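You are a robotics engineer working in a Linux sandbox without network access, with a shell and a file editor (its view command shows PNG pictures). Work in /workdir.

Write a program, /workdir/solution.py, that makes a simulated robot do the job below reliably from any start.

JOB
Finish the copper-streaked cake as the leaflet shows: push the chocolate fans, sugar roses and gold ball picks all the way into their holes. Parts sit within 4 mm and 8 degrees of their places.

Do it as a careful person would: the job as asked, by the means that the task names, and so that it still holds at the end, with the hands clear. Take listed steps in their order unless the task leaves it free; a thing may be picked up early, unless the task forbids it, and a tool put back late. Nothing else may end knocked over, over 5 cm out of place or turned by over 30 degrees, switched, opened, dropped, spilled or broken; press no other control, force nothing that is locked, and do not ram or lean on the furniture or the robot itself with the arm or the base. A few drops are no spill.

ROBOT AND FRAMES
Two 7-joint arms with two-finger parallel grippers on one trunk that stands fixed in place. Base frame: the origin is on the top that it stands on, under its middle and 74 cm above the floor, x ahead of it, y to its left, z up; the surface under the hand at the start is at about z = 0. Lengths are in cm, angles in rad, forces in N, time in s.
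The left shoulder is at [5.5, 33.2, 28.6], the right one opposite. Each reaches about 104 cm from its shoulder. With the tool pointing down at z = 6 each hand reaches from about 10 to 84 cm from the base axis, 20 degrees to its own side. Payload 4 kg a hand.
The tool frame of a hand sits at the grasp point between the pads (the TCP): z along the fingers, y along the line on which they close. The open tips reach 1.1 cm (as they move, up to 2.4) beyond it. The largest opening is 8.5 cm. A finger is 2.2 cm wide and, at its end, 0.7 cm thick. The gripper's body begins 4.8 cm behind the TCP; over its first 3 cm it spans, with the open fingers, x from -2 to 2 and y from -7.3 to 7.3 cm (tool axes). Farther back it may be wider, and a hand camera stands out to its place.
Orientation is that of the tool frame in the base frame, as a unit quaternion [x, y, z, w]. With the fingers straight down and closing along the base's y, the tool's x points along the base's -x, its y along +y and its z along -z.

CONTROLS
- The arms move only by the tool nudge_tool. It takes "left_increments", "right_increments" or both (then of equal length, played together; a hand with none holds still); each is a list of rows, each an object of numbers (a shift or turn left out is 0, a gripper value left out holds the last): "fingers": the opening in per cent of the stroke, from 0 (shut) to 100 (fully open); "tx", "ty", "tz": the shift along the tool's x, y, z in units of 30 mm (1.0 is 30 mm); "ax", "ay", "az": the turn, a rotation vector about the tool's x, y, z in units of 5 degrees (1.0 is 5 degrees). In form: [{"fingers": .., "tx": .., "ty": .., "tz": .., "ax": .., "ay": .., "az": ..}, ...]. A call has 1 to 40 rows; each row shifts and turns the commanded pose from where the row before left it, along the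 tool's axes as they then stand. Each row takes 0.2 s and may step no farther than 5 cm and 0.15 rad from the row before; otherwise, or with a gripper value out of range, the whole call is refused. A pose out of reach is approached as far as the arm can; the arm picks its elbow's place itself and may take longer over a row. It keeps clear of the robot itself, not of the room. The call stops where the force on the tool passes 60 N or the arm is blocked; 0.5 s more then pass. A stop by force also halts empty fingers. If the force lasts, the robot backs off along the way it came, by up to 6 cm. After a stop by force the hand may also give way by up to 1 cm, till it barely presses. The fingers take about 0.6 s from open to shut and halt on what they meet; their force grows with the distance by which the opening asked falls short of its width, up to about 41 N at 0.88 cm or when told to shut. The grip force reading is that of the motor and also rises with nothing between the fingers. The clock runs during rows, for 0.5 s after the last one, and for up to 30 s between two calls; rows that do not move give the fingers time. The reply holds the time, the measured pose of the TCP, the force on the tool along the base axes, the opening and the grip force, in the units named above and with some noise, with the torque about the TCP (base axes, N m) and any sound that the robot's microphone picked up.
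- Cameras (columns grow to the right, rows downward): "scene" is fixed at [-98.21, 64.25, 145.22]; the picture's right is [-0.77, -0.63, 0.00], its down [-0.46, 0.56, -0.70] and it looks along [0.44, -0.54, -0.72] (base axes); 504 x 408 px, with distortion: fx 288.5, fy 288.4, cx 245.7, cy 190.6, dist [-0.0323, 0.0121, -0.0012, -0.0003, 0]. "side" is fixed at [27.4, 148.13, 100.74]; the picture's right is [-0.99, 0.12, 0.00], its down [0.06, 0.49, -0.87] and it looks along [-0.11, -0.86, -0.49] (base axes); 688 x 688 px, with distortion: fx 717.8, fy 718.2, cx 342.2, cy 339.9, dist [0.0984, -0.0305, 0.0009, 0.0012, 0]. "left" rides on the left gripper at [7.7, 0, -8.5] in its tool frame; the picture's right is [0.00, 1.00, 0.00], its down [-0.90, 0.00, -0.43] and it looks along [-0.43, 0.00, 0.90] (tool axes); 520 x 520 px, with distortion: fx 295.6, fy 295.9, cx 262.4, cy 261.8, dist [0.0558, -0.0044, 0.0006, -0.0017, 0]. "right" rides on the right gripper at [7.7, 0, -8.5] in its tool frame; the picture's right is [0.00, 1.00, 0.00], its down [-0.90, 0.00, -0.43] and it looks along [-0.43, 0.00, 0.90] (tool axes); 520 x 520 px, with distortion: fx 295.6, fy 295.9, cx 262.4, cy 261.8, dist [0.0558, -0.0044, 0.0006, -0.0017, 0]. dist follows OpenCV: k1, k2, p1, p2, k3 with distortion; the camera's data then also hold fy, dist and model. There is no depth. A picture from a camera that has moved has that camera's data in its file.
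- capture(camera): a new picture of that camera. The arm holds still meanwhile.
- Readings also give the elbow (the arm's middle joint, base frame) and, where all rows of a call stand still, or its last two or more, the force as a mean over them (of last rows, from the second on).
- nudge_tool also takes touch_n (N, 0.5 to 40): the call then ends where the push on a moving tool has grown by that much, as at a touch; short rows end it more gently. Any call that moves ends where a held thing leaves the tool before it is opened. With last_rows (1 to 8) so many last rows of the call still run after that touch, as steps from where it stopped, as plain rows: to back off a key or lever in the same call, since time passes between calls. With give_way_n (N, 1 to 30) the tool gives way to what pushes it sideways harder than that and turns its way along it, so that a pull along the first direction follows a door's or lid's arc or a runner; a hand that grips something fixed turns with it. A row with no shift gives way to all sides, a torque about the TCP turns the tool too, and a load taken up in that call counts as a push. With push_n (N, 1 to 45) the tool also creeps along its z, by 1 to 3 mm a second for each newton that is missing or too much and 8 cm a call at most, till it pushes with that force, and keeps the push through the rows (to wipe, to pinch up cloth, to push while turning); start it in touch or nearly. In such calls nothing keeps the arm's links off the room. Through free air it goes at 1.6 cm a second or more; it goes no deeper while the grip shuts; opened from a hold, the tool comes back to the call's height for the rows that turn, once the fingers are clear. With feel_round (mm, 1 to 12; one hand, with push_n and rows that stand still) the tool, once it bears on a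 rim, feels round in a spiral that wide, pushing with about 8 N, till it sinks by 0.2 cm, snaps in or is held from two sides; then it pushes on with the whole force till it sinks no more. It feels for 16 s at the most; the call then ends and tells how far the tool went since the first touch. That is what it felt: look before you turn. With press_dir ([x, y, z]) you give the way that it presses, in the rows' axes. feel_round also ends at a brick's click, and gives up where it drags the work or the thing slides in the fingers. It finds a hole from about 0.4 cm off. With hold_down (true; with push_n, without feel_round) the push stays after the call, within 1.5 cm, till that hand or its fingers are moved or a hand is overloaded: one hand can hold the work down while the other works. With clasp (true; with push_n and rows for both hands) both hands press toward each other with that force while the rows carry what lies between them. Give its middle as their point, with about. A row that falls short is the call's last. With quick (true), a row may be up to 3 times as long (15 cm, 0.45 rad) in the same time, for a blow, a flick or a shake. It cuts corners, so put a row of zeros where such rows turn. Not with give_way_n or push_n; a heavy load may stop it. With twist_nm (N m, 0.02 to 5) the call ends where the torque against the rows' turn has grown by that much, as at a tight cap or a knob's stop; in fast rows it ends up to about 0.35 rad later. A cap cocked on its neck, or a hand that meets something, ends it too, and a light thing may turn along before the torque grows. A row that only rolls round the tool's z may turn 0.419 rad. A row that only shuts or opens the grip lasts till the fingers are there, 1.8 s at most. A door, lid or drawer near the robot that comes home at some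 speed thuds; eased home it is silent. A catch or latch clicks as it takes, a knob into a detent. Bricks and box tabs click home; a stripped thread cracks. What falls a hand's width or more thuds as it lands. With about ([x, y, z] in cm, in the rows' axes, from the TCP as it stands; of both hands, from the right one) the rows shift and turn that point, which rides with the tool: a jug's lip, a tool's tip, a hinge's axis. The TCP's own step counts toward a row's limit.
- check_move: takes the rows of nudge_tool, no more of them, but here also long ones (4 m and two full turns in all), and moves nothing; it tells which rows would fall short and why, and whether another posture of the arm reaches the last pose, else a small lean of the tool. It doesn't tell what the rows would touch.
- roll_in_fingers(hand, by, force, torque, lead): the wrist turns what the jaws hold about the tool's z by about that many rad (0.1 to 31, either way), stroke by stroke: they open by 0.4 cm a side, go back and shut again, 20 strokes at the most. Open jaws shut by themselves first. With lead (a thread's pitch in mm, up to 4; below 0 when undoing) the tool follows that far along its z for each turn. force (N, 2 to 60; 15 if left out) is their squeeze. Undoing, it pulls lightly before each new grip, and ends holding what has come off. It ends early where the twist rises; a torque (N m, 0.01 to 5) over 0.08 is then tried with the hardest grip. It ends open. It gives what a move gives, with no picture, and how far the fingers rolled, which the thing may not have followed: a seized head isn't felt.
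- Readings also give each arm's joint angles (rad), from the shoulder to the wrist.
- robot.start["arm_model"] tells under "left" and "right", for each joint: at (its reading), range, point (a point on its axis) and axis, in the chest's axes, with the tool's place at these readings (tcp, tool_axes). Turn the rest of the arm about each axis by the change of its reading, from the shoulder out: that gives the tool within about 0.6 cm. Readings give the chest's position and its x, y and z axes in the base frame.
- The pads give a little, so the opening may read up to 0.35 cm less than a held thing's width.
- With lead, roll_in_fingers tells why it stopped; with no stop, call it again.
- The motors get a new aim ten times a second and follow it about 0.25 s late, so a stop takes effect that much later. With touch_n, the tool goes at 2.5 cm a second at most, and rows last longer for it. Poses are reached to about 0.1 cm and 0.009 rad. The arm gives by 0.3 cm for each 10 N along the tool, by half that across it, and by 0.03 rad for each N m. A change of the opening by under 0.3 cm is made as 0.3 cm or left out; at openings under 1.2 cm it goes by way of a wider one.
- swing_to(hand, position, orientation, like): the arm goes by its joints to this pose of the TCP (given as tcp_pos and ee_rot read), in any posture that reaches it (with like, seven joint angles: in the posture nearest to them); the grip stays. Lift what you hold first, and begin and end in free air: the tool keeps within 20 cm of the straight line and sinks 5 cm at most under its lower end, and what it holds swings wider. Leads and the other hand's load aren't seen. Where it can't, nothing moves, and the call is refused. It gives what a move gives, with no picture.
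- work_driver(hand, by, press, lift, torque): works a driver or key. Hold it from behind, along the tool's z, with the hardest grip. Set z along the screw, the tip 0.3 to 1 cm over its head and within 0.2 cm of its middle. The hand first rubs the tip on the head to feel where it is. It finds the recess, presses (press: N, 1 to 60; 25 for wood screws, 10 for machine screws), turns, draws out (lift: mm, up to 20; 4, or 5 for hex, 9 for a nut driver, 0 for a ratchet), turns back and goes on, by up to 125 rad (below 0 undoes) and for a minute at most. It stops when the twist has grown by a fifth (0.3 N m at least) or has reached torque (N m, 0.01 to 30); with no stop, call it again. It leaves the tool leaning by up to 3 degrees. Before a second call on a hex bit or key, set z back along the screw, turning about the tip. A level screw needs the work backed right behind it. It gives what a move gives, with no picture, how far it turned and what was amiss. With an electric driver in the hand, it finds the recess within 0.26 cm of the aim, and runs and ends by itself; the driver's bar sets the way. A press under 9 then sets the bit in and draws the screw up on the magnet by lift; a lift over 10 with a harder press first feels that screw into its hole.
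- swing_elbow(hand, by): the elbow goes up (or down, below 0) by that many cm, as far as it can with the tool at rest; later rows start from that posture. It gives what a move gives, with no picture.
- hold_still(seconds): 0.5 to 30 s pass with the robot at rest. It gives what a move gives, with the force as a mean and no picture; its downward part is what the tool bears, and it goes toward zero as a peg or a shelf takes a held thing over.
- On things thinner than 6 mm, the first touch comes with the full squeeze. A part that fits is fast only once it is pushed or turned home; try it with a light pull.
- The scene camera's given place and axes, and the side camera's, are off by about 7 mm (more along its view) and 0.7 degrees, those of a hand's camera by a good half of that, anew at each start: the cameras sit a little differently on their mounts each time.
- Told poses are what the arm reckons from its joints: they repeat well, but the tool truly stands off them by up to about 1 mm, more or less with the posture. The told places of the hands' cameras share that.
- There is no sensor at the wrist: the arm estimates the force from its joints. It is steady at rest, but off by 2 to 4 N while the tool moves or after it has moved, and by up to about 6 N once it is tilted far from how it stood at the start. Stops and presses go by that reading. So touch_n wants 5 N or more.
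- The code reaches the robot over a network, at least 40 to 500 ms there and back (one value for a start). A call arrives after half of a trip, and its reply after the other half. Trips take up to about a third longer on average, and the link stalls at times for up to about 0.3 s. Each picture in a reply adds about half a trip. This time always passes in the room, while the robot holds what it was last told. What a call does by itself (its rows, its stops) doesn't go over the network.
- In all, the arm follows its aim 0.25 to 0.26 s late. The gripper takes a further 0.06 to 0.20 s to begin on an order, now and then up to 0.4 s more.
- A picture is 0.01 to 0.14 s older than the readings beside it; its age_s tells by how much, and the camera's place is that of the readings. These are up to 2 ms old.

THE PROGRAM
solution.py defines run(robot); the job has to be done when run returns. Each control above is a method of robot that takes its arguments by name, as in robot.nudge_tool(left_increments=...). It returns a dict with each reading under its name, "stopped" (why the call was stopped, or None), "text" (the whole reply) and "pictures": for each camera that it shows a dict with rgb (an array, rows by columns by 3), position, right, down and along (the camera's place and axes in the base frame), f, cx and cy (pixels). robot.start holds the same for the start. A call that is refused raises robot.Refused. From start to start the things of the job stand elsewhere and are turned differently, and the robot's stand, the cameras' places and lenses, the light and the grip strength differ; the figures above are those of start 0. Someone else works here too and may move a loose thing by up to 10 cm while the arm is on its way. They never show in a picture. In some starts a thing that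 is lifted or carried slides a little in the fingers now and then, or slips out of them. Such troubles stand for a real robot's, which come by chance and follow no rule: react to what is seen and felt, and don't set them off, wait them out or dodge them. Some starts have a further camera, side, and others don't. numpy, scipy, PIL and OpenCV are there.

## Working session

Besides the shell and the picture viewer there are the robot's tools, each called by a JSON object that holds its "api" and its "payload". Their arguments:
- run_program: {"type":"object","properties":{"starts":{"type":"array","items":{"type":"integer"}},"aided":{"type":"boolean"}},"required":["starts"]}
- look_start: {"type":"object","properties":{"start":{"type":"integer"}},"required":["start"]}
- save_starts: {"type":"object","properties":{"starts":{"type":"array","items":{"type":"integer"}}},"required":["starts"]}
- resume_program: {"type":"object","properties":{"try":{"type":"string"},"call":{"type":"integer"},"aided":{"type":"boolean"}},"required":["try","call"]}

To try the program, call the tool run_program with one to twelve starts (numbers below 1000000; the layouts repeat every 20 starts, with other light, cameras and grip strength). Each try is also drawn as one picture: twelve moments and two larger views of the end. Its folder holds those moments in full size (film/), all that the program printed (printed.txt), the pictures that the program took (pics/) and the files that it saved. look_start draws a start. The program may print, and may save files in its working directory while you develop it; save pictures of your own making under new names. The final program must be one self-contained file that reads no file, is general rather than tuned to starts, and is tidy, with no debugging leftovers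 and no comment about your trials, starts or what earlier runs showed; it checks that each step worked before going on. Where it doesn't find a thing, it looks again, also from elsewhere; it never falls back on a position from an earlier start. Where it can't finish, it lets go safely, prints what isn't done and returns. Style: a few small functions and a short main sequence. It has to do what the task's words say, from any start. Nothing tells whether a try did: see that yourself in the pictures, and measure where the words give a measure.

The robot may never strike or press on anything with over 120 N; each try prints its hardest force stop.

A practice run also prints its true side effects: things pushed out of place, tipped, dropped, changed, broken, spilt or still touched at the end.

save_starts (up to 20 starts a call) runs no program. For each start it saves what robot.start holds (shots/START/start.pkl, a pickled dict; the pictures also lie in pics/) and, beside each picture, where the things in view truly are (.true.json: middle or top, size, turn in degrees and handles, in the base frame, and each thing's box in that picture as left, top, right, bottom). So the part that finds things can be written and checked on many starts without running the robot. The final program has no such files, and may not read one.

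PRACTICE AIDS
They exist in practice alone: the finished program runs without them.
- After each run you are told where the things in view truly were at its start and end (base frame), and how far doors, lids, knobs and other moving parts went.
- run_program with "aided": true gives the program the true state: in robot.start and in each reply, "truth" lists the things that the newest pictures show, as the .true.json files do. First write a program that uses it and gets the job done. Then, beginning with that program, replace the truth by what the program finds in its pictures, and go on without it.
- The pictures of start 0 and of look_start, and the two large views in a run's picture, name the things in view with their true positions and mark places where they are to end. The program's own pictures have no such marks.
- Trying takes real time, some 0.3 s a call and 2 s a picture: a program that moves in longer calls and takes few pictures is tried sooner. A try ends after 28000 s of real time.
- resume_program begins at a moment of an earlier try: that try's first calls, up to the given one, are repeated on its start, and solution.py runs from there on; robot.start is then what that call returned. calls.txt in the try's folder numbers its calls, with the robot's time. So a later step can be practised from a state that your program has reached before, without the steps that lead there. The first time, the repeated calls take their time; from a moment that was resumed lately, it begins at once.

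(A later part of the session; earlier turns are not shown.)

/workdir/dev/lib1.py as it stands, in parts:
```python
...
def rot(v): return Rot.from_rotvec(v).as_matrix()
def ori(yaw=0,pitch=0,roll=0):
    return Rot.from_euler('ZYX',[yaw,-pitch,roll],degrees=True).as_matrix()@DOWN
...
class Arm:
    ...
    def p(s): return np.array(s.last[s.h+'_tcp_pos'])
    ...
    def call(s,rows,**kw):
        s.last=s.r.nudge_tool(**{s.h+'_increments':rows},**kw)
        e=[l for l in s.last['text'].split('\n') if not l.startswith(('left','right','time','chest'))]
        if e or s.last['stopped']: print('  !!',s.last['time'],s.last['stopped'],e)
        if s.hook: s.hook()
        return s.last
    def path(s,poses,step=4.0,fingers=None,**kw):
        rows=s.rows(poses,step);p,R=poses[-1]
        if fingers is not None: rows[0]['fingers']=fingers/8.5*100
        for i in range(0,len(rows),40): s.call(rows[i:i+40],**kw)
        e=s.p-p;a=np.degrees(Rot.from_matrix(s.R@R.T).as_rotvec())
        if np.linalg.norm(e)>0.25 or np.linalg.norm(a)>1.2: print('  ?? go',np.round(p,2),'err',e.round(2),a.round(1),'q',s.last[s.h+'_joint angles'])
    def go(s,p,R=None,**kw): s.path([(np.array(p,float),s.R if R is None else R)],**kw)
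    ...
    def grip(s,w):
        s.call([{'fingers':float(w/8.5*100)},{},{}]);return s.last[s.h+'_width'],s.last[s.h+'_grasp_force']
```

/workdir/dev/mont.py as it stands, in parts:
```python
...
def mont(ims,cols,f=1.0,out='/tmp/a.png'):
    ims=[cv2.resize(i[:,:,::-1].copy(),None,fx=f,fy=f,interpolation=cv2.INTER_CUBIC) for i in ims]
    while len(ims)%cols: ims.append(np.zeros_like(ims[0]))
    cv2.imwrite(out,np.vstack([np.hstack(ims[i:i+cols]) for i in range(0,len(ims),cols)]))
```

```bash
cd /workdir; ls runs/008_start1 runs/008_start1/film | head -50; cut -c1-260 runs/008_start1/printed.txt | head -90
```

```text
runs/008_start1:
calls.txt
film
film.png
pics
printed.txt
solution.py

runs/008_start1/film:
00_0s.png
01_20s.png
02_37s.png
03_64s.png
04_85s.png
05_106s.png
06_129s.png
07_154s.png
08_187s.png
09_234s.png
10_276s.png
11_313s.png
  ?? go [24.1   7.   13.05] err [ 0.26 -0.04  0.11] [ 0.1 -0.2 -0. ] q [0.449, 0.377, -0.646, 2.159, 0.354, 0.707, 0.237]
0 fan (0.4, 31.0) [-0.   0.   3.8] 1 [0.  0.1 3.8] 1 [-0.   0.1  3.7] 0 [0.  0.1 3.8] 0 [0.  0.1 3.7] 0 [-0.  -0.   3.8] 0 F [0.5, 1.2, 3.8]
   end [0.  0.  1.3] 0 -62.0 [13.9, 21.7] [29.2, 30.0, 10.4] 0.0
  ?? go [24.1  -2.   13.05] err [-0.25 -0.13  0.14] [-0.2  0.4 -0.2] q [0.627, 0.525, -0.651, 1.927, 0.414, 0.826, 0.075]
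1 fan (0.4, 31.0) [0.1 0.  3.7] 0 [0.1 0.  3.6] 1 [0.1 0.  3.7] 0 [0.2 0.  3.6] 0 [0.1 0.  3.7] 0 [ 0.2 -0.1  3.6] 0 F [0.3, 0.3, 0.2]
   end [ 0.  -0.1  1.3] 0 -118.0 [13.9, 21.7] [29.2, 30.0, 10.4] -0.6
  ?? go [24.   65.1  11.25] err [ 0.   -0.1  -0.37] [-0.6  0.1 -0. ] q [-0.974, 0.436, 0.122, 2.051, -0.087, 0.67, 1.152]
2 L (3.1, 5.9) [-0.2 -0.   3. ] 1 [-0.1 -0.   3. ] 1 [-0.1  0.   3. ] 1 [-0.1  0.   3. ] 2 [-0.1  0.1  3. ] 1 [-0.1  0.   3. ] 1 F [0.1, 1.4, 1.6]
   end [-0.02  0.02  0.3 ] 2 -106.0 [13.9, 19.8] [29.2, 30.0, 10.4] -0.6
3 L (3.02, 6.7) [-0.   0.1  3. ] 2 [0.1 0.  3. ] 2 [0.  0.  2.9] 1 [0.  0.1 2.9] 2   ?? go [30.36 27.68 29.  ] err [-0.22  0.02  0.14] [-0.3  0.4 -0.3] q [-0.454, -0.122, -0.569, 2.004, -0.077, 1.248, 0.197]
[-0.   0.1  2.9] 2 [0.  0.  2.9] 1 F [-0.7, 0.9, 2.4]
   end [0.04 0.02 0.3 ] 2 -106.0 [13.8, 19.8] [29.2, 30.0, 10.4] -0.6
4 R (3.28, 16.8) [-0.  0.  3.] 2 [0.  0.1 3. ] 2 [-0.  0.  3.] 1 [0.  0.1 3. ] 2 [-0.   0.1  3. ] 3 [-0.   0.2  2.6] 7   ?? go [30.24 32.28 19.35] err [0.02 0.05 0.38] [0.  0.3 0.1] q [-0.581, 0.023, -0.607, 2.241, 0.017, 0.885, -0.946]
F [-1.0, -0.1, 9.5]
   end [-0.74 -0.78  1.  ] 35 -67.0 [14.2, 20.8] [29.2, 30.0, 10.1] -1.7
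5 R (3.24, 16.7) [-0.   0.1  3.1] 2 [-0.1  0.1  3.1] 3 [-0.   0.1  3.1] 3 [-0.1  0.1  3.1] 3 [0.  0.1 3.1] 2 [-0.1  0.1  3. ] 4 F [-0.8, 2.1, 5.0]
   end [-0.1  -0.13 -0.5 ] 1 -87.0 [13.5, 18.5] [29.2, 30.0, 10.1] -0.6
  ?? go [18.6  -4.4  10.95] err [ 0.22 -0.01 -0.14] [ 0.3 -0.1  0.2] q [-1.227, -0.747, -2.018, 1.939, -0.806, 1.004, -1.339]
6 R (3.24, 17.1) [ 0.  -0.   3.1] 2 [-0.1 -0.   3.1] 2 [0.  0.1 3.1] 3 [-0.  -0.   3.1] 2 [-0.   0.1  3.1] 2 [ 0.1 -0.   3.1] 0 F [0.3, -0.6, 1.6]
   end [ 0.02  0.01 -0.5 ] 0 -88.0 [13.5, 18.5] [29.2, 30.0, 10.1] -0.7
  ?? go [23.9 51.  10.9] err [-0.27  0.03  0.  ] [-0.   0.3  0.2] q [-0.831, 0.246, -0.04, 2.393, 0.03, 0.508, 0.763]
7 S (1.91, 6.6) [ 0.  -0.   3.2] 2 [-0.   0.   3.2] 2 [-0.1 -0.   3.2] 2 [-0.  -0.   3.2] 2 [-0.  -0.   3.2] 2 [-0.1 -0.   3.1] 2 F [-1.0, 1.6, 1.0]
   end [-0.01 -0.07 -0.7 ] 0 -37.0 [13.5, 18.1] [29.2, 30.0, 10.1] -0.7
8 S (1.91, 6.2) [-0.1  0.   3.2] 4 [-0.1  0.   3.2] 3 [-0.   0.1  3. ] 4 [-0.  0.  3.] 4 [-0.  0.  3.] 3 [0.  0.  2.9] 3 F [1.5, 1.3, 0.4]
   end [ 0.19 -0.07 -0.7 ] 2 -104.0 [13.4, 18.2] [29.2, 30.0, 10.1] 0.0
  ?? go [18.5 66.5 10.9] err [-0.34 -0.09 -0.21] [-0.2  0.1  0.3] q [-1.091, 0.417, 0.178, 2.096, -0.12, 0.641, 1.344]
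9 S (1.87, 9.6) [-0.   0.   3.3] 2 [0.  0.  3.2] 1 [-0.   0.   3.3] 2 [0.  0.  3.3] 2 [0.  0.  3.3] 2 [-0.  -0.   3.2] 2 F [0.0, -1.1, 0.6]
   end [ 0.   0.  -0.7] 2 -78.0 [13.5, 18.2] [29.2, 30.0, 10.1] 0.6
  !! 234.4 stopped in row 9 (left hand): the force on the tool changed by as much as was asked; the commanded pose now lies on the row's line, as far along as the tool got ["stopped in row 9 (left hand): the force on the tool changed by as much as was asked; t
  ?? go [30.34 43.07  6.16] err [ 0.02 -0.02  0.54] [ 0.  -0.1  0.2] q [-0.942, 0.555, -0.339, 2.234, -0.148, 0.613, -0.724]
  ?? go [42.32 30.   27.26] err [-0.15  0.01 -0.44] [0.2 0.2 0.2] q [-0.316, 0.497, -0.593, 1.484, 0.18, 1.583, -0.297]
10 S (1.91, 7.4) [0.5 0.1 3.2] 2 [0.5 0.  3.2] 2 [0.5 0.1 3.2] 2 [0.5 0.  3.1] 91 [0.5 0.1 3.2] 91 [-0.1  0.3  1.8] 86   ?? go [33.05 42.22 10.05] err [ 0.07  0.35 -0.02] [ 0.5 -0.   0.2] q [-1.161, 1.388, -0.805, 1.421, 0.052, 1.719, 1.723]
F [1.1, 6.8, 0.3]
  ?? go [34.56 47.15 10.05] err [-0.15 -0.33 -0.01] [ 0.   0.  -0.1] q [-1.145, 1.421, -0.792, 1.244, 0.066, 1.869, 1.747]
   end [-1.52 -1.86  5.9 ] 3 -158.0 [13.4, 18.2] [29.2, 30.0, 10.1] -80.5
  ?? go [35.73 50.97 18.05] err [-0.04 -0.04  0.08] [ 0.7 -0.9  1.5] q [-1.127, 1.272, -0.717, 1.131, -0.066, 2.047, 1.772]
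  ?? go [30. 55. 27.] err [ 0.23  0.37 -0.01] [-0.8  0.6 -1.4] q [-1.258, 0.148, -0.574, 1.852, 0.082, 1.185, 1.03]
11 S (1.87, 8.3) [0.6 0.  3.2] 2 [0.5 0.1 3.2] 2 [0.5 0.1 3.2] 2 [ 0.6 -0.   3.2] 89 [ 0.6 -0.   3.1] 88 [-0.1 -0.   0.7] 86   ?? go [22.31 40.81 12.45] err [-0.08  0.23  0.06] [ 0.6 -0.   0. ] q [-2.0, 1.234, -0.749, 2.108, -0.086, 1.121, 1.812]
F [0.1, 6.2, -1.8]
   end [-0.45 -5.39  3.5 ] 3 175.0 [13.4, 18.2] [29.2, 29.9, 10.1] -80.8
  !! 306.8 stopped in row 8 (left hand): the force on the tool changed by as much as was asked; the commanded pose now lies on the row's line, as far along as the tool got ["stopped in row 8 (left hand): the force on the tool changed by as much as was asked; t
  ?? go [42.32 30.    6.16] err [-0.01  0.01  0.55] [ 0.  -0.1  0.2] q [-0.374, 0.846, -0.705, 1.744, 0.482, 1.115, -0.543]
  ?? go [30.34 43.07 27.26] err [-0.06 -0.09 -0.39] [ 0.3 -0.2  0.3] q [-1.203, 0.141, -0.581, 1.927, -0.19, 1.323, -0.801]
```

```bash
cd /workdir; cat runs/008_start1/solution.py | sed -n '55,200p'; tail -n +44 runs/008_start1/printed.txt | cut -c1-1500 | head -30; python -c "
import json;d=json.load(open('shots/0/pics/000_scene.true.json'));print(json.dumps(d)[:3500])"
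```

```text
K=dict(fan=dict(w=0.4,ask=0,L=5.3+0.6,back=0.6),L=dict(w=3.2,ask=2.75,L=4.3,back=0.8),S=dict(w=2.0,ask=1.58,L=3.7,back=0.55),R=dict(w=3.3,ask=2.7,L=3.9,back=0.7))
JOBS=[('fan',(24.1,7,5.3),(5.8,3.3),-270,-242),('fan',(24.1,-2,5.3),(5.8,-3.3),-270,-298),('L',(23.9,65.1,4.3),(1.2,6.8),-180,-195),('L',(24,58.1,4.3),(1.2,-2.3),-180,-195),
 ('R',(18.4,9.5,3.9),(1.0,2.3),-127,-127),('R',(18.6,2.6,3.9),(-3.8,5.8),-187,-187),('R',(18.6,-4.4,3.9),(0.6,-6.9),-127,-127),
 ('S',(23.9,51,3.7),(-3.8,0.8),-180,-125),('S',(18.5,60.7,3.7),(-4,-5.4),-180,-190),('S',(18.5,66.5,3.7),(-7.4,2.6),-180,-168),
 ('S',(18.5,54.9,3.7),(158,9.9),-135,None),('S',(18.5,49.1,3.7),(204,12.3),-135,None)]
def thing(L,name): return [t for t in L.last['truth'] if name in t['name']][0]
def near(L,p):
    T=[t for t in L.last['truth'] if 'size' in t and 'cake' not in t['name'] and 'turnt' not in t['name']]
    return min(T,key=lambda t:np.linalg.norm(np.array(t['centre'])-p))
def turn(L,a0,a1):
    C=np.array(thing(L,'platter')['centre'])
    def rim(th,z):
        a=np.radians(th);Rm=ori(th-180,20)
        return np.array([C[0]+12.3*np.cos(a),C[1]+12.3*np.sin(a),z])-2.4*Rm[:,2],Rm
    L.path([(np.r_[L.p[:2],28],L.R),rim(a0,25),rim(a0,5.5)],fingers=0);L.go(*rim(a0,3.9),step=0.2,touch_n=6)
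    L.path([rim(t,4.2+0.3) for t in np.linspace(a0,a1,18)[1:]],push_n=10)
    L.path([rim(a1,8),rim(a1,25)])
def run(robot):
    R=Arm(robot,'right');L=Arm(robot,'left')
    R.go([30,-25,28],ori(0,0))
    L.go([24,58,30],ori(-90,0))
    for n,(k,src,hole,y0,y1) in enumerate(JOBS):
        if n==10: turn(L,85,0)
        P=K[k];t=near(L,np.array(src));c=np.array(t['centre'])
        if np.linalg.norm(c-src)>0.3: print('MOVED',k,src,c)
        head=np.array([c[0],c[1],1.35+P['L']]);R0=ori(y0,15 if y1 is None else 0)
        g=np.array([0.3 if y1 is None else 0,0,2.4-P['back']]);p0=head-R0@g
        L.path([(np.r_[L.p[:2],27],L.R),(np.r_[p0[:2],27],R0),(p0+4*Z,R0)],fingers=P['w']+1.4);L.go(p0,R0,step=1)
        print(n,k,L.grip(P['ask']),end=' ')
        def rel():
            t=near(L,L.p+3*L.R[:,2]);print((L.R.T@(t['centre']-L.p)).round(1),t['tilt'],end=' ')
        rel();L.hook=rel
        L.go(p0+3*Z,R0,step=1)
        ck=thing(L,'streaked');C=np.array(ck['centre']);cy=ck['yaw']+90
        if y1 is not None:
            h=np.r_[C[:2],16.5]+rot(Z*np.radians(cy))@np.r_[hole,0];nrm=Z;R1=ori(y1+cy)
            p1=h+nrm*(P['L']-2.6)-R1@g
            L.go(np.r_[p0[:2],30 if n<2 else 29],R0);L.go(np.r_[p1[:2],30 if n<2 else 29],R1)
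        else:
            th=hole[0]+cy;a=np.radians(th);nrm=np.array([np.cos(a),np.sin(a),0]);h=np.r_[C[:2],hole[1]]+10*nrm
            R1=rot(nrm*np.radians(35))@ori(th,-75);p1=h+nrm*(P['L']-2.6)-R1@g
            L.go(np.r_[p0[:2],18]+[4,4,0],R0);L.go(p1+nrm*7+6*Z,R1)
        L.go(p1+3.2*nrm,R1);L.go(p1-0.15*nrm,R1,step=0.3)
        L.hook=None;print('F',L.last['left_wrist_force']);L.grip(P['w']+0.5)
        L.go(p1+5*nrm,R1,step=1.5);t=near(L,h);print('   end',(t['centre']-h).round(2),t['tilt'],t['yaw'],t['foot_top_z'],thing(L,'streaked')['centre'],thing(L,'platter')['now'])
        if y1 is None: L.go(p1+nrm*9+8*Z,R1);L.go([30,55,27],ori(-200))
    turn(L,0,85)
{"time_s": 0.0, "things": [{"name": "copper-streaked cake", "centre": [29.2, 30.0, 10.4], "size": [24.4, 24.4, 12.3], "yaw": -90.0, "tilt": 0, "foot_top_z": [4.2, 16.5], "box": [101, 198, 146, 240]}, {"name": "copper chocolate fan", "centre": [24.1, 7.0, 5.3], "size": [5.8, 0.4, 7.8], "yaw": -90.0, "tilt": 2, "foot_top_z": [1.4, 9.2], "box": [156, 199, 163, 207]}, {"name": "copper chocolate fan", "centre": [24.1, -2.0, 5.3], "size": [5.8, 0.4, 7.8], "yaw": -90.0, "tilt": 2, "foot_top_z": [1.4, 9.2], "box": [167, 191, 173, 199]}, {"name": "large gold ball pick", "centre": [23.9, 65.1, 4.3], "size": [3.2, 3.2, 5.8], "yaw": -90.0, "tilt": 2, "foot_top_z": [1.3, 7.3], "box": [72, 263, 79, 269]}, {"name": "large gold ball pick", "centre": [24.0, 58.1, 4.3], "size": [3.2, 3.2, 5.8], "yaw": -90.0, "tilt": 2, "foot_top_z": [1.3, 7.3], "box": [84, 254, 91, 260]}, {"name": "white sugar rose", "centre": [18.4, 9.5, 3.9], "size": [3.3, 3.3, 5.0], "yaw": -90.0, "tilt": 2, "foot_top_z": [1.4, 6.5]}, {"name": "pink sugar rose", "centre": [18.6, 2.6, 3.9], "size": [3.3, 3.3, 5.0], "yaw": -90.0, "tilt": 2, "foot_top_z": [1.3,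 6.5]}, {"name": "pink sugar rose", "centre": [18.6, -4.4, 3.9], "size": [3.3, 3.3, 5.0], "yaw": -90.0, "tilt": 2, "foot_top_z": [1.3, 6.5]}, {"name": "small gold ball pick", "centre": [23.9, 51.0, 3.7], "size": [2.0, 2.0, 4.6], "yaw": -90.0, "tilt": 2, "foot_top_z": [1.4, 6.1]}, {"name": "small gold ball pick", "centre": [18.5, 49.1, 3.7], "size": [2.0, 2.0, 4.6], "yaw": -90.0, "tilt": 2, "foot_top_z": [1.4, 6.1]}, {"name": "small gold ball pick", "centre": [18.5, 54.9, 3.7], "size": [2.0, 2.0, 4.6], "yaw": -90.0, "tilt": 3, "foot_top_z": [1.3, 6.1]}, {"name": "small gold ball pick", "centre": [18.5, 60.7, 3.7], "size": [2.0, 2.0, 4.6], "yaw": -90.0, "tilt": 2, "foot_top_z": [1.4, 6.1]}, {"name": "small gold ball pick", "centre": [18.5, 66.5, 3.7], "size": [2.0, 2.0, 4.6], "yaw": -90.0, "tilt": 2, "foot_top_z": [1.4, 6.1]}, {"name": "cake topper leaflet", "centre": [60.0, -5.4, 13.3], "size": [42.0, 19.3, 26.5], "yaw": -89.0, "tilt": 0, "foot_top_z": [0.0, 26.5], "box": [107, 131, 175, 198]}, {"name": "low turntable platter", "centre": [29.2, 30.0, 3.7], "handles": [[16.0, 30.0, 3.7]], "moves": "turns", "axis": [0.0, 0.0, 1.0], "pivot": [29.2, 30.0, 3.7], "now": -0.0, "shut_open": [0.0, 360.0], "box": [104, 208, 149, 243]}, {"name": "cake topper board", "centre": [31.7, 30.0, 1.7], "size": [80.0, 33.0, 3.4], "yaw": -90.0, "tilt": 0, "foot_top_z": [0.0, 3.4], "box": [51, 179, 190, 287]}]}
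```

View /workdir/runs/008_start1/film.png

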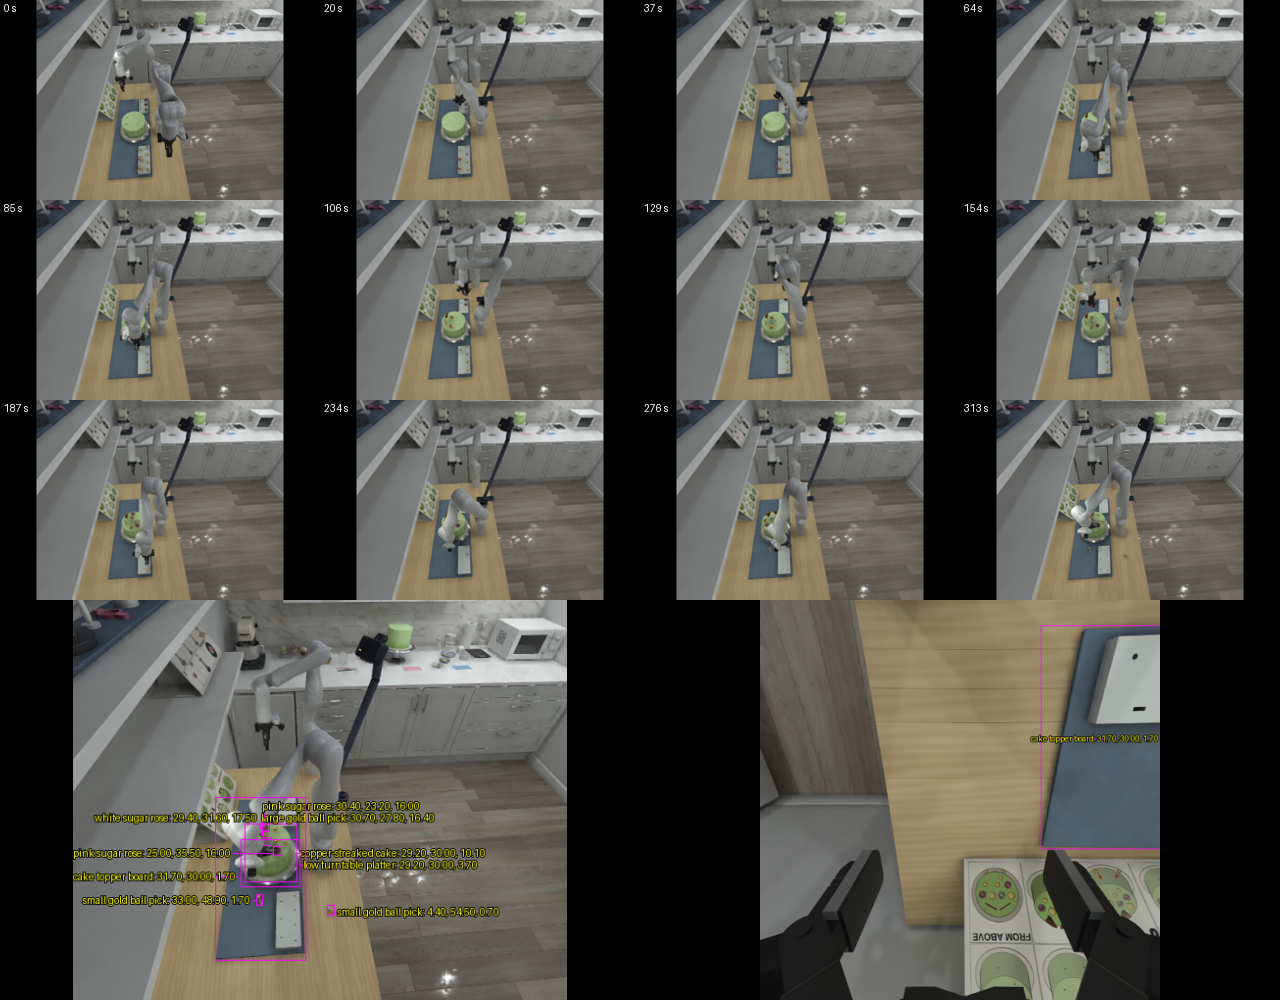

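```bash
cd /workdir; cat dev/mont.py; ls runs/00[4567]*/*.pkl; python - <<'E'
import pickle,glob
for f in sorted(glob.glob('runs/00[567]*/*.pkl')):
    L=pickle.load(open(f,'rb'));print(f,[n for n,c,r in L])
E
sed -n '55,120p' runs/006_start0/solution.py
```

```text
import pickle,cv2,numpy as np,sys
def mont(ims,cols,f=1.0,out='/tmp/a.png'):
    ims=[cv2.resize(i[:,:,::-1].copy(),None,fx=f,fy=f,interpolation=cv2.INTER_CUBIC) for i in ims]
    while len(ims)%cols: ims.append(np.zeros_like(ims[0]))
    cv2.imwrite(out,np.vstack([np.hstack(ims[i:i+cols]) for i in range(0,len(ims),cols)]))
runs/004_start0/left_log.pkl
runs/004_start0/right_log.pkl
runs/005_start0/left_log.pkl
runs/005_start0/lp.pkl
runs/005_start0/right_log.pkl
runs/006_start0/left_log.pkl
runs/006_start0/right_log.pkl
runs/007_start0/left_log.pkl
runs/005_start0/left_log.pkl ['cal', 'cal', 'cal', 'cal', 'cal', 'cal', 'cal', 'cal', 'cal', 'cal', 'cal', 'fans', 'fans', 'fans', 'grip8.5', 'grip4.0', 'grip2.6', 'grip0', 'balls', 'balls', 'rim', 'rim', 'rim', 'rim', 'turned', 'side', 'side', 'side']
runs/005_start0/lp.pkl [np.float64(33.91), array([-0.00565364, -0.99997999, -0.00283682])]
runs/005_start0/right_log.pkl ['grip8.5', 'grip4.0', 'grip2.6', 'grip0']
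runs/006_start0/left_log.pkl ['pre', 'held', 'hover', 'hover2', 'in', 'out', 'pre', 'held', 'hover', 'hover2', 'in', 'out', 'pre', 'held', 'hover', 'hover2', 'in', 'out', 'pre', 'held', 'hover', 'hover2', 'in', 'out']
runs/006_start0/right_log.pkl ['hover', 'hover2', 'in', 'out', 'hover', 'hover2', 'in', 'out', 'hover', 'hover2', 'in', 'out', 'hover', 'hover2', 'in', 'out']
runs/007_start0/left_log.pkl ['d-0.1', 'd0', 'd0.05', 'd0.1', 'd0.15', 'd0.2', 'd0.25', 'd0.3', 'd0.4', 'd0.5', 'd0.6', 'd0.8', 'd-0.1', 'd0', 'd0.05', 'd0.1', 'd0.15', 'd0.2', 'd0.25', 'd0.3', 'd0.4', 'd0.5', 'end']
        print('  d',d,near(L,L.p),[l for l in L.last['text'].split('\n') if not l.startswith(('left','right','time','chest'))])
        if L.last['left_wrist_force'][2]>14:break
    L.snap('in');R.snap('in')
    L.call([{'fingers':(w+0.8)/8.5*100},{},{}]);print('rel',near(L,L.p),L.last['left_wrist_force'])
    L.go([*hole,28]);L.snap('out');R.snap('out');print(near(L,np.array([*hole,17])))
def run(robot):
    R=Arm(robot,'right');L=Arm(robot,'left')
    R.go([36,-15,28],ori(-90,0))
    L.go([24,58,30],ori(-90,0))
    L.go([24,58,28],ori(-180,0))
    job(robot,L,R,[23.95,58.1],[30.43,36.77],-180,-180,3.2,4.8,0.7,2.6) if 0 else None
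    R.go([44,20,16],ori(-45,-60)) if 0 else R.go([37,12,18],ori(-65,-70))
    job(robot,L,R,[23.95,58.1],[30.43,27.68],-180,-180,3.2,4.8,0.7,2.6)
    job(robot,L,R,[23.9,51.0],[21.84,32.56],-180,-180,2.0,4.5,0.4,2.6)
    R.go([40,-15,28],ori(-90,0))
    job(robot,L,R,[18.6,2.6],[25.43,35.76],-180,-180,3.3,4.6,0.6,2.6)
    job(robot,L,R,[24.12,7.0],[35.02,33.27],-270,-270+28,0.4,6.9,2.4,3.1)
```

```bash
cd /workdir; python - <<'E'
import pickle,sys
sys.path.insert(0,'dev')
from mont import mont
L=pickle.load(open('runs/006_start0/left_log.pkl','rb'))
ims=[c['rgb'][160:400,140:380] for n,c,r in L if n in('pre','held','hover','hover2')]
mont(ims,4,1.5,'/tmp/a.png')
L=pickle.load(open('runs/006_start0/right_log.pkl','rb'))
ims=[c['rgb'] for n,c,r in L if n in('hover',)]
mont(ims[:2],2,1.3,'/tmp/b.png')
E
```

```text
(no output)
```

View /tmp/a.png

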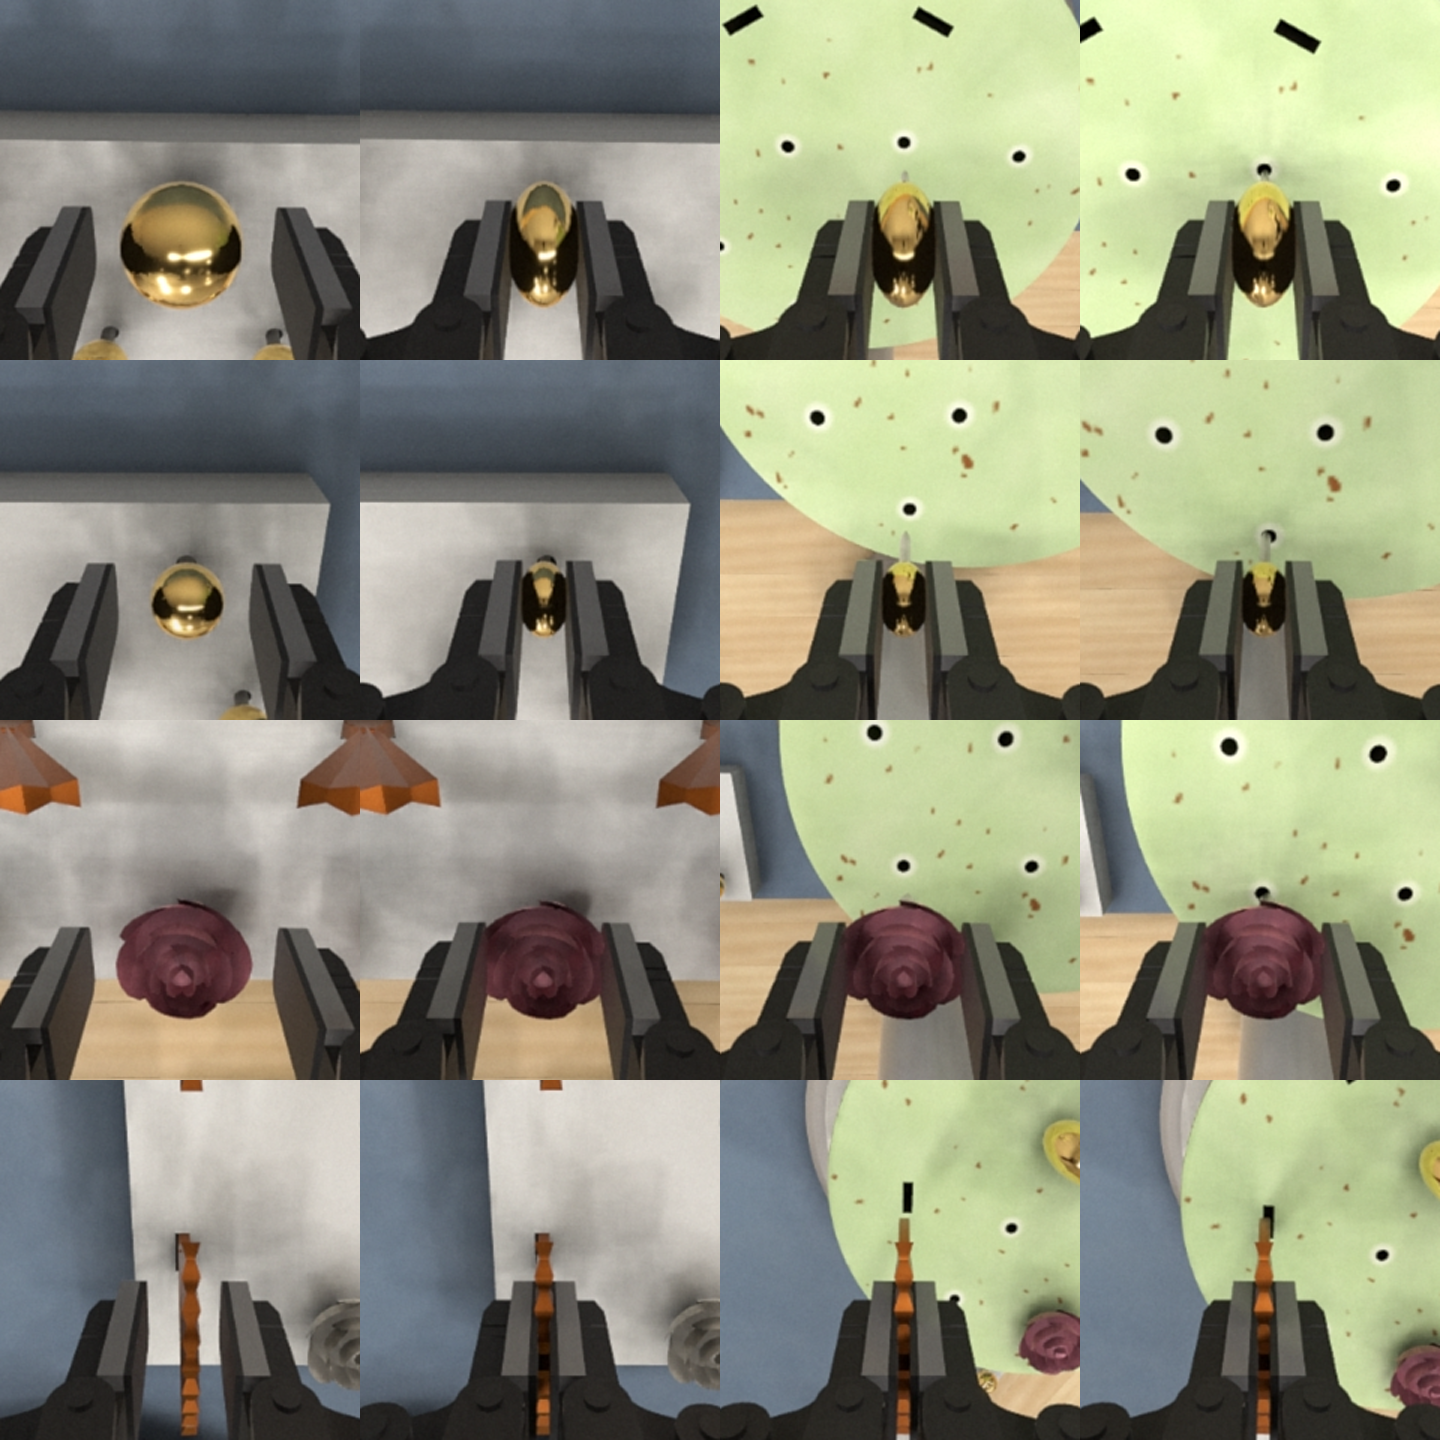

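View /tmp/b.png

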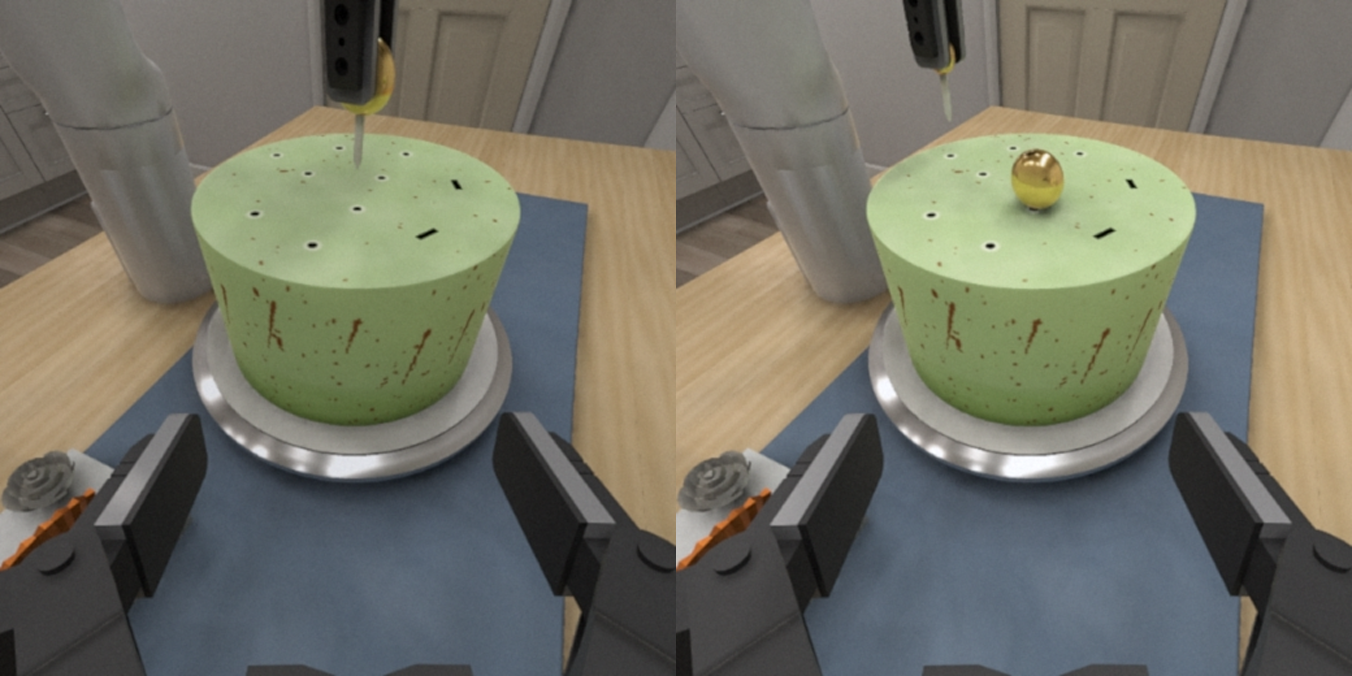

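```bash
cd /workdir; cp dev/lib1.py solution.py; cat >> solution.py <<'E'
K=dict(fan=dict(w=0.4,ask=0,L=5.3+0.6,back=0.6),L=dict(w=3.2,ask=2.75,L=4.3,back=0.8),S=dict(w=2.0,ask=1.58,L=3.7,back=0.55),R=dict(w=3.3,ask=2.7,L=3.9,back=0.7))
JOBS=[('fan',(24.1,7,5.3),(5.8,3.3),-270,-242),('L',(23.9,65.1,4.3),(1.2,6.8),-180,-195),('L',(24,58.1,4.3),(1.2,-2.3),-180,-195),
 ('R',(18.6,2.6,3.9),(-3.8,5.8),-187,-187),('S',(23.9,51,3.7),(-3.8,0.8),-180,-125),('S',(18.5,60.7,3.7),(-4,-5.4),-180,-190)]
def thing(L,name): return [t for t in L.last['truth'] if name in t['name']][0]
def near(L,p):
    T=[t for t in L.last['truth'] if 'size' in t and 'cake' not in t['name'] and 'turnt' not in t['name']]
    return min(T,key=lambda t:np.linalg.norm(np.array(t['centre'])-p))
def run(robot):
    R=Arm(robot,'right');L=Arm(robot,'left')
    R.go([30,-25,28],ori(0,0))
    L.go([24,58,30],ori(-90,0))
    for n,(k,src,hole,y0,y1) in enumerate(JOBS):
        P=K[k];t=near(L,np.array(src));c=np.array(t['centre'])
        if np.linalg.norm(c-src)>0.3: print('MOVED',k,src,c)
        head=np.array([c[0],c[1],1.35+P['L']]);R0=ori(y0)
        g=np.array([0,0,2.4-P['back']]);p0=head-R0@g
        L.path([(np.r_[L.p[:2],27],L.R),(np.r_[p0[:2],27],R0),(p0+4*Z,R0)],fingers=P['w']+1.4,step=3);L.go(p0+2*Z,R0);L.go(p0,R0,step=1)
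        print(n,k,L.grip(P['ask']),end=' ');prev=[None]
        def rel():
            t=near(L,L.p+3*L.R[:,2]);q=np.r_[L.R.T@(t['centre']-L.p),t['tilt']/12]
            if prev[0] is None or np.abs(q-prev[0]).max()>0.16: print(L.last['time'],q[:3].round(1),t['tilt'],L.last['left_width'],L.last['left_grasp_force'],end=' | ');prev[0]=q
        rel();L.hook=rel
        L.go(p0+3*Z,R0,step=1)
        ck=thing(L,'streaked');C=np.array(ck['centre']);cy=ck['yaw']+90
        h=np.r_[C[:2],16.5]+rot(Z*np.radians(cy))@np.r_[hole,0];nrm=Z;R1=ori(y1+cy)
        p1=h+nrm*(P['L']-2.6)-R1@g
        L.go(np.r_[p0[:2],14],R0);L.go(np.r_[p0[:2],14],ori(-135));L.go(np.r_[p0[:2],14],ori(-225))
        L.go(np.r_[p0[:2],29],R0);L.go(np.r_[p1[:2],29],R1)
        L.go(p1+4*nrm,R1);L.go(p1+3.2*nrm,R1);L.go(p1+2*nrm,R1,step=0.3,touch_n=5);L.go(p1,R1,step=0.3,touch_n=5)
        L.hook=None;print('F',L.last['left_wrist_force']);L.grip(P['w']+0.5)
        L.go(p1+5*nrm,R1,step=1.5);t=near(L,h);print('   end',(t['centre']-h).round(2),t['tilt'],thing(L,'streaked')['centre'],thing(L,'platter')['now'])
E
sed -i "s/print('  ?? go'.*/pass/; s/print('  !!',s.last\['time'\],s.last\['stopped'\],e)/print('  !!',s.last['time'],str(e)[:150])/" solution.py
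```

```text
(no output)
```

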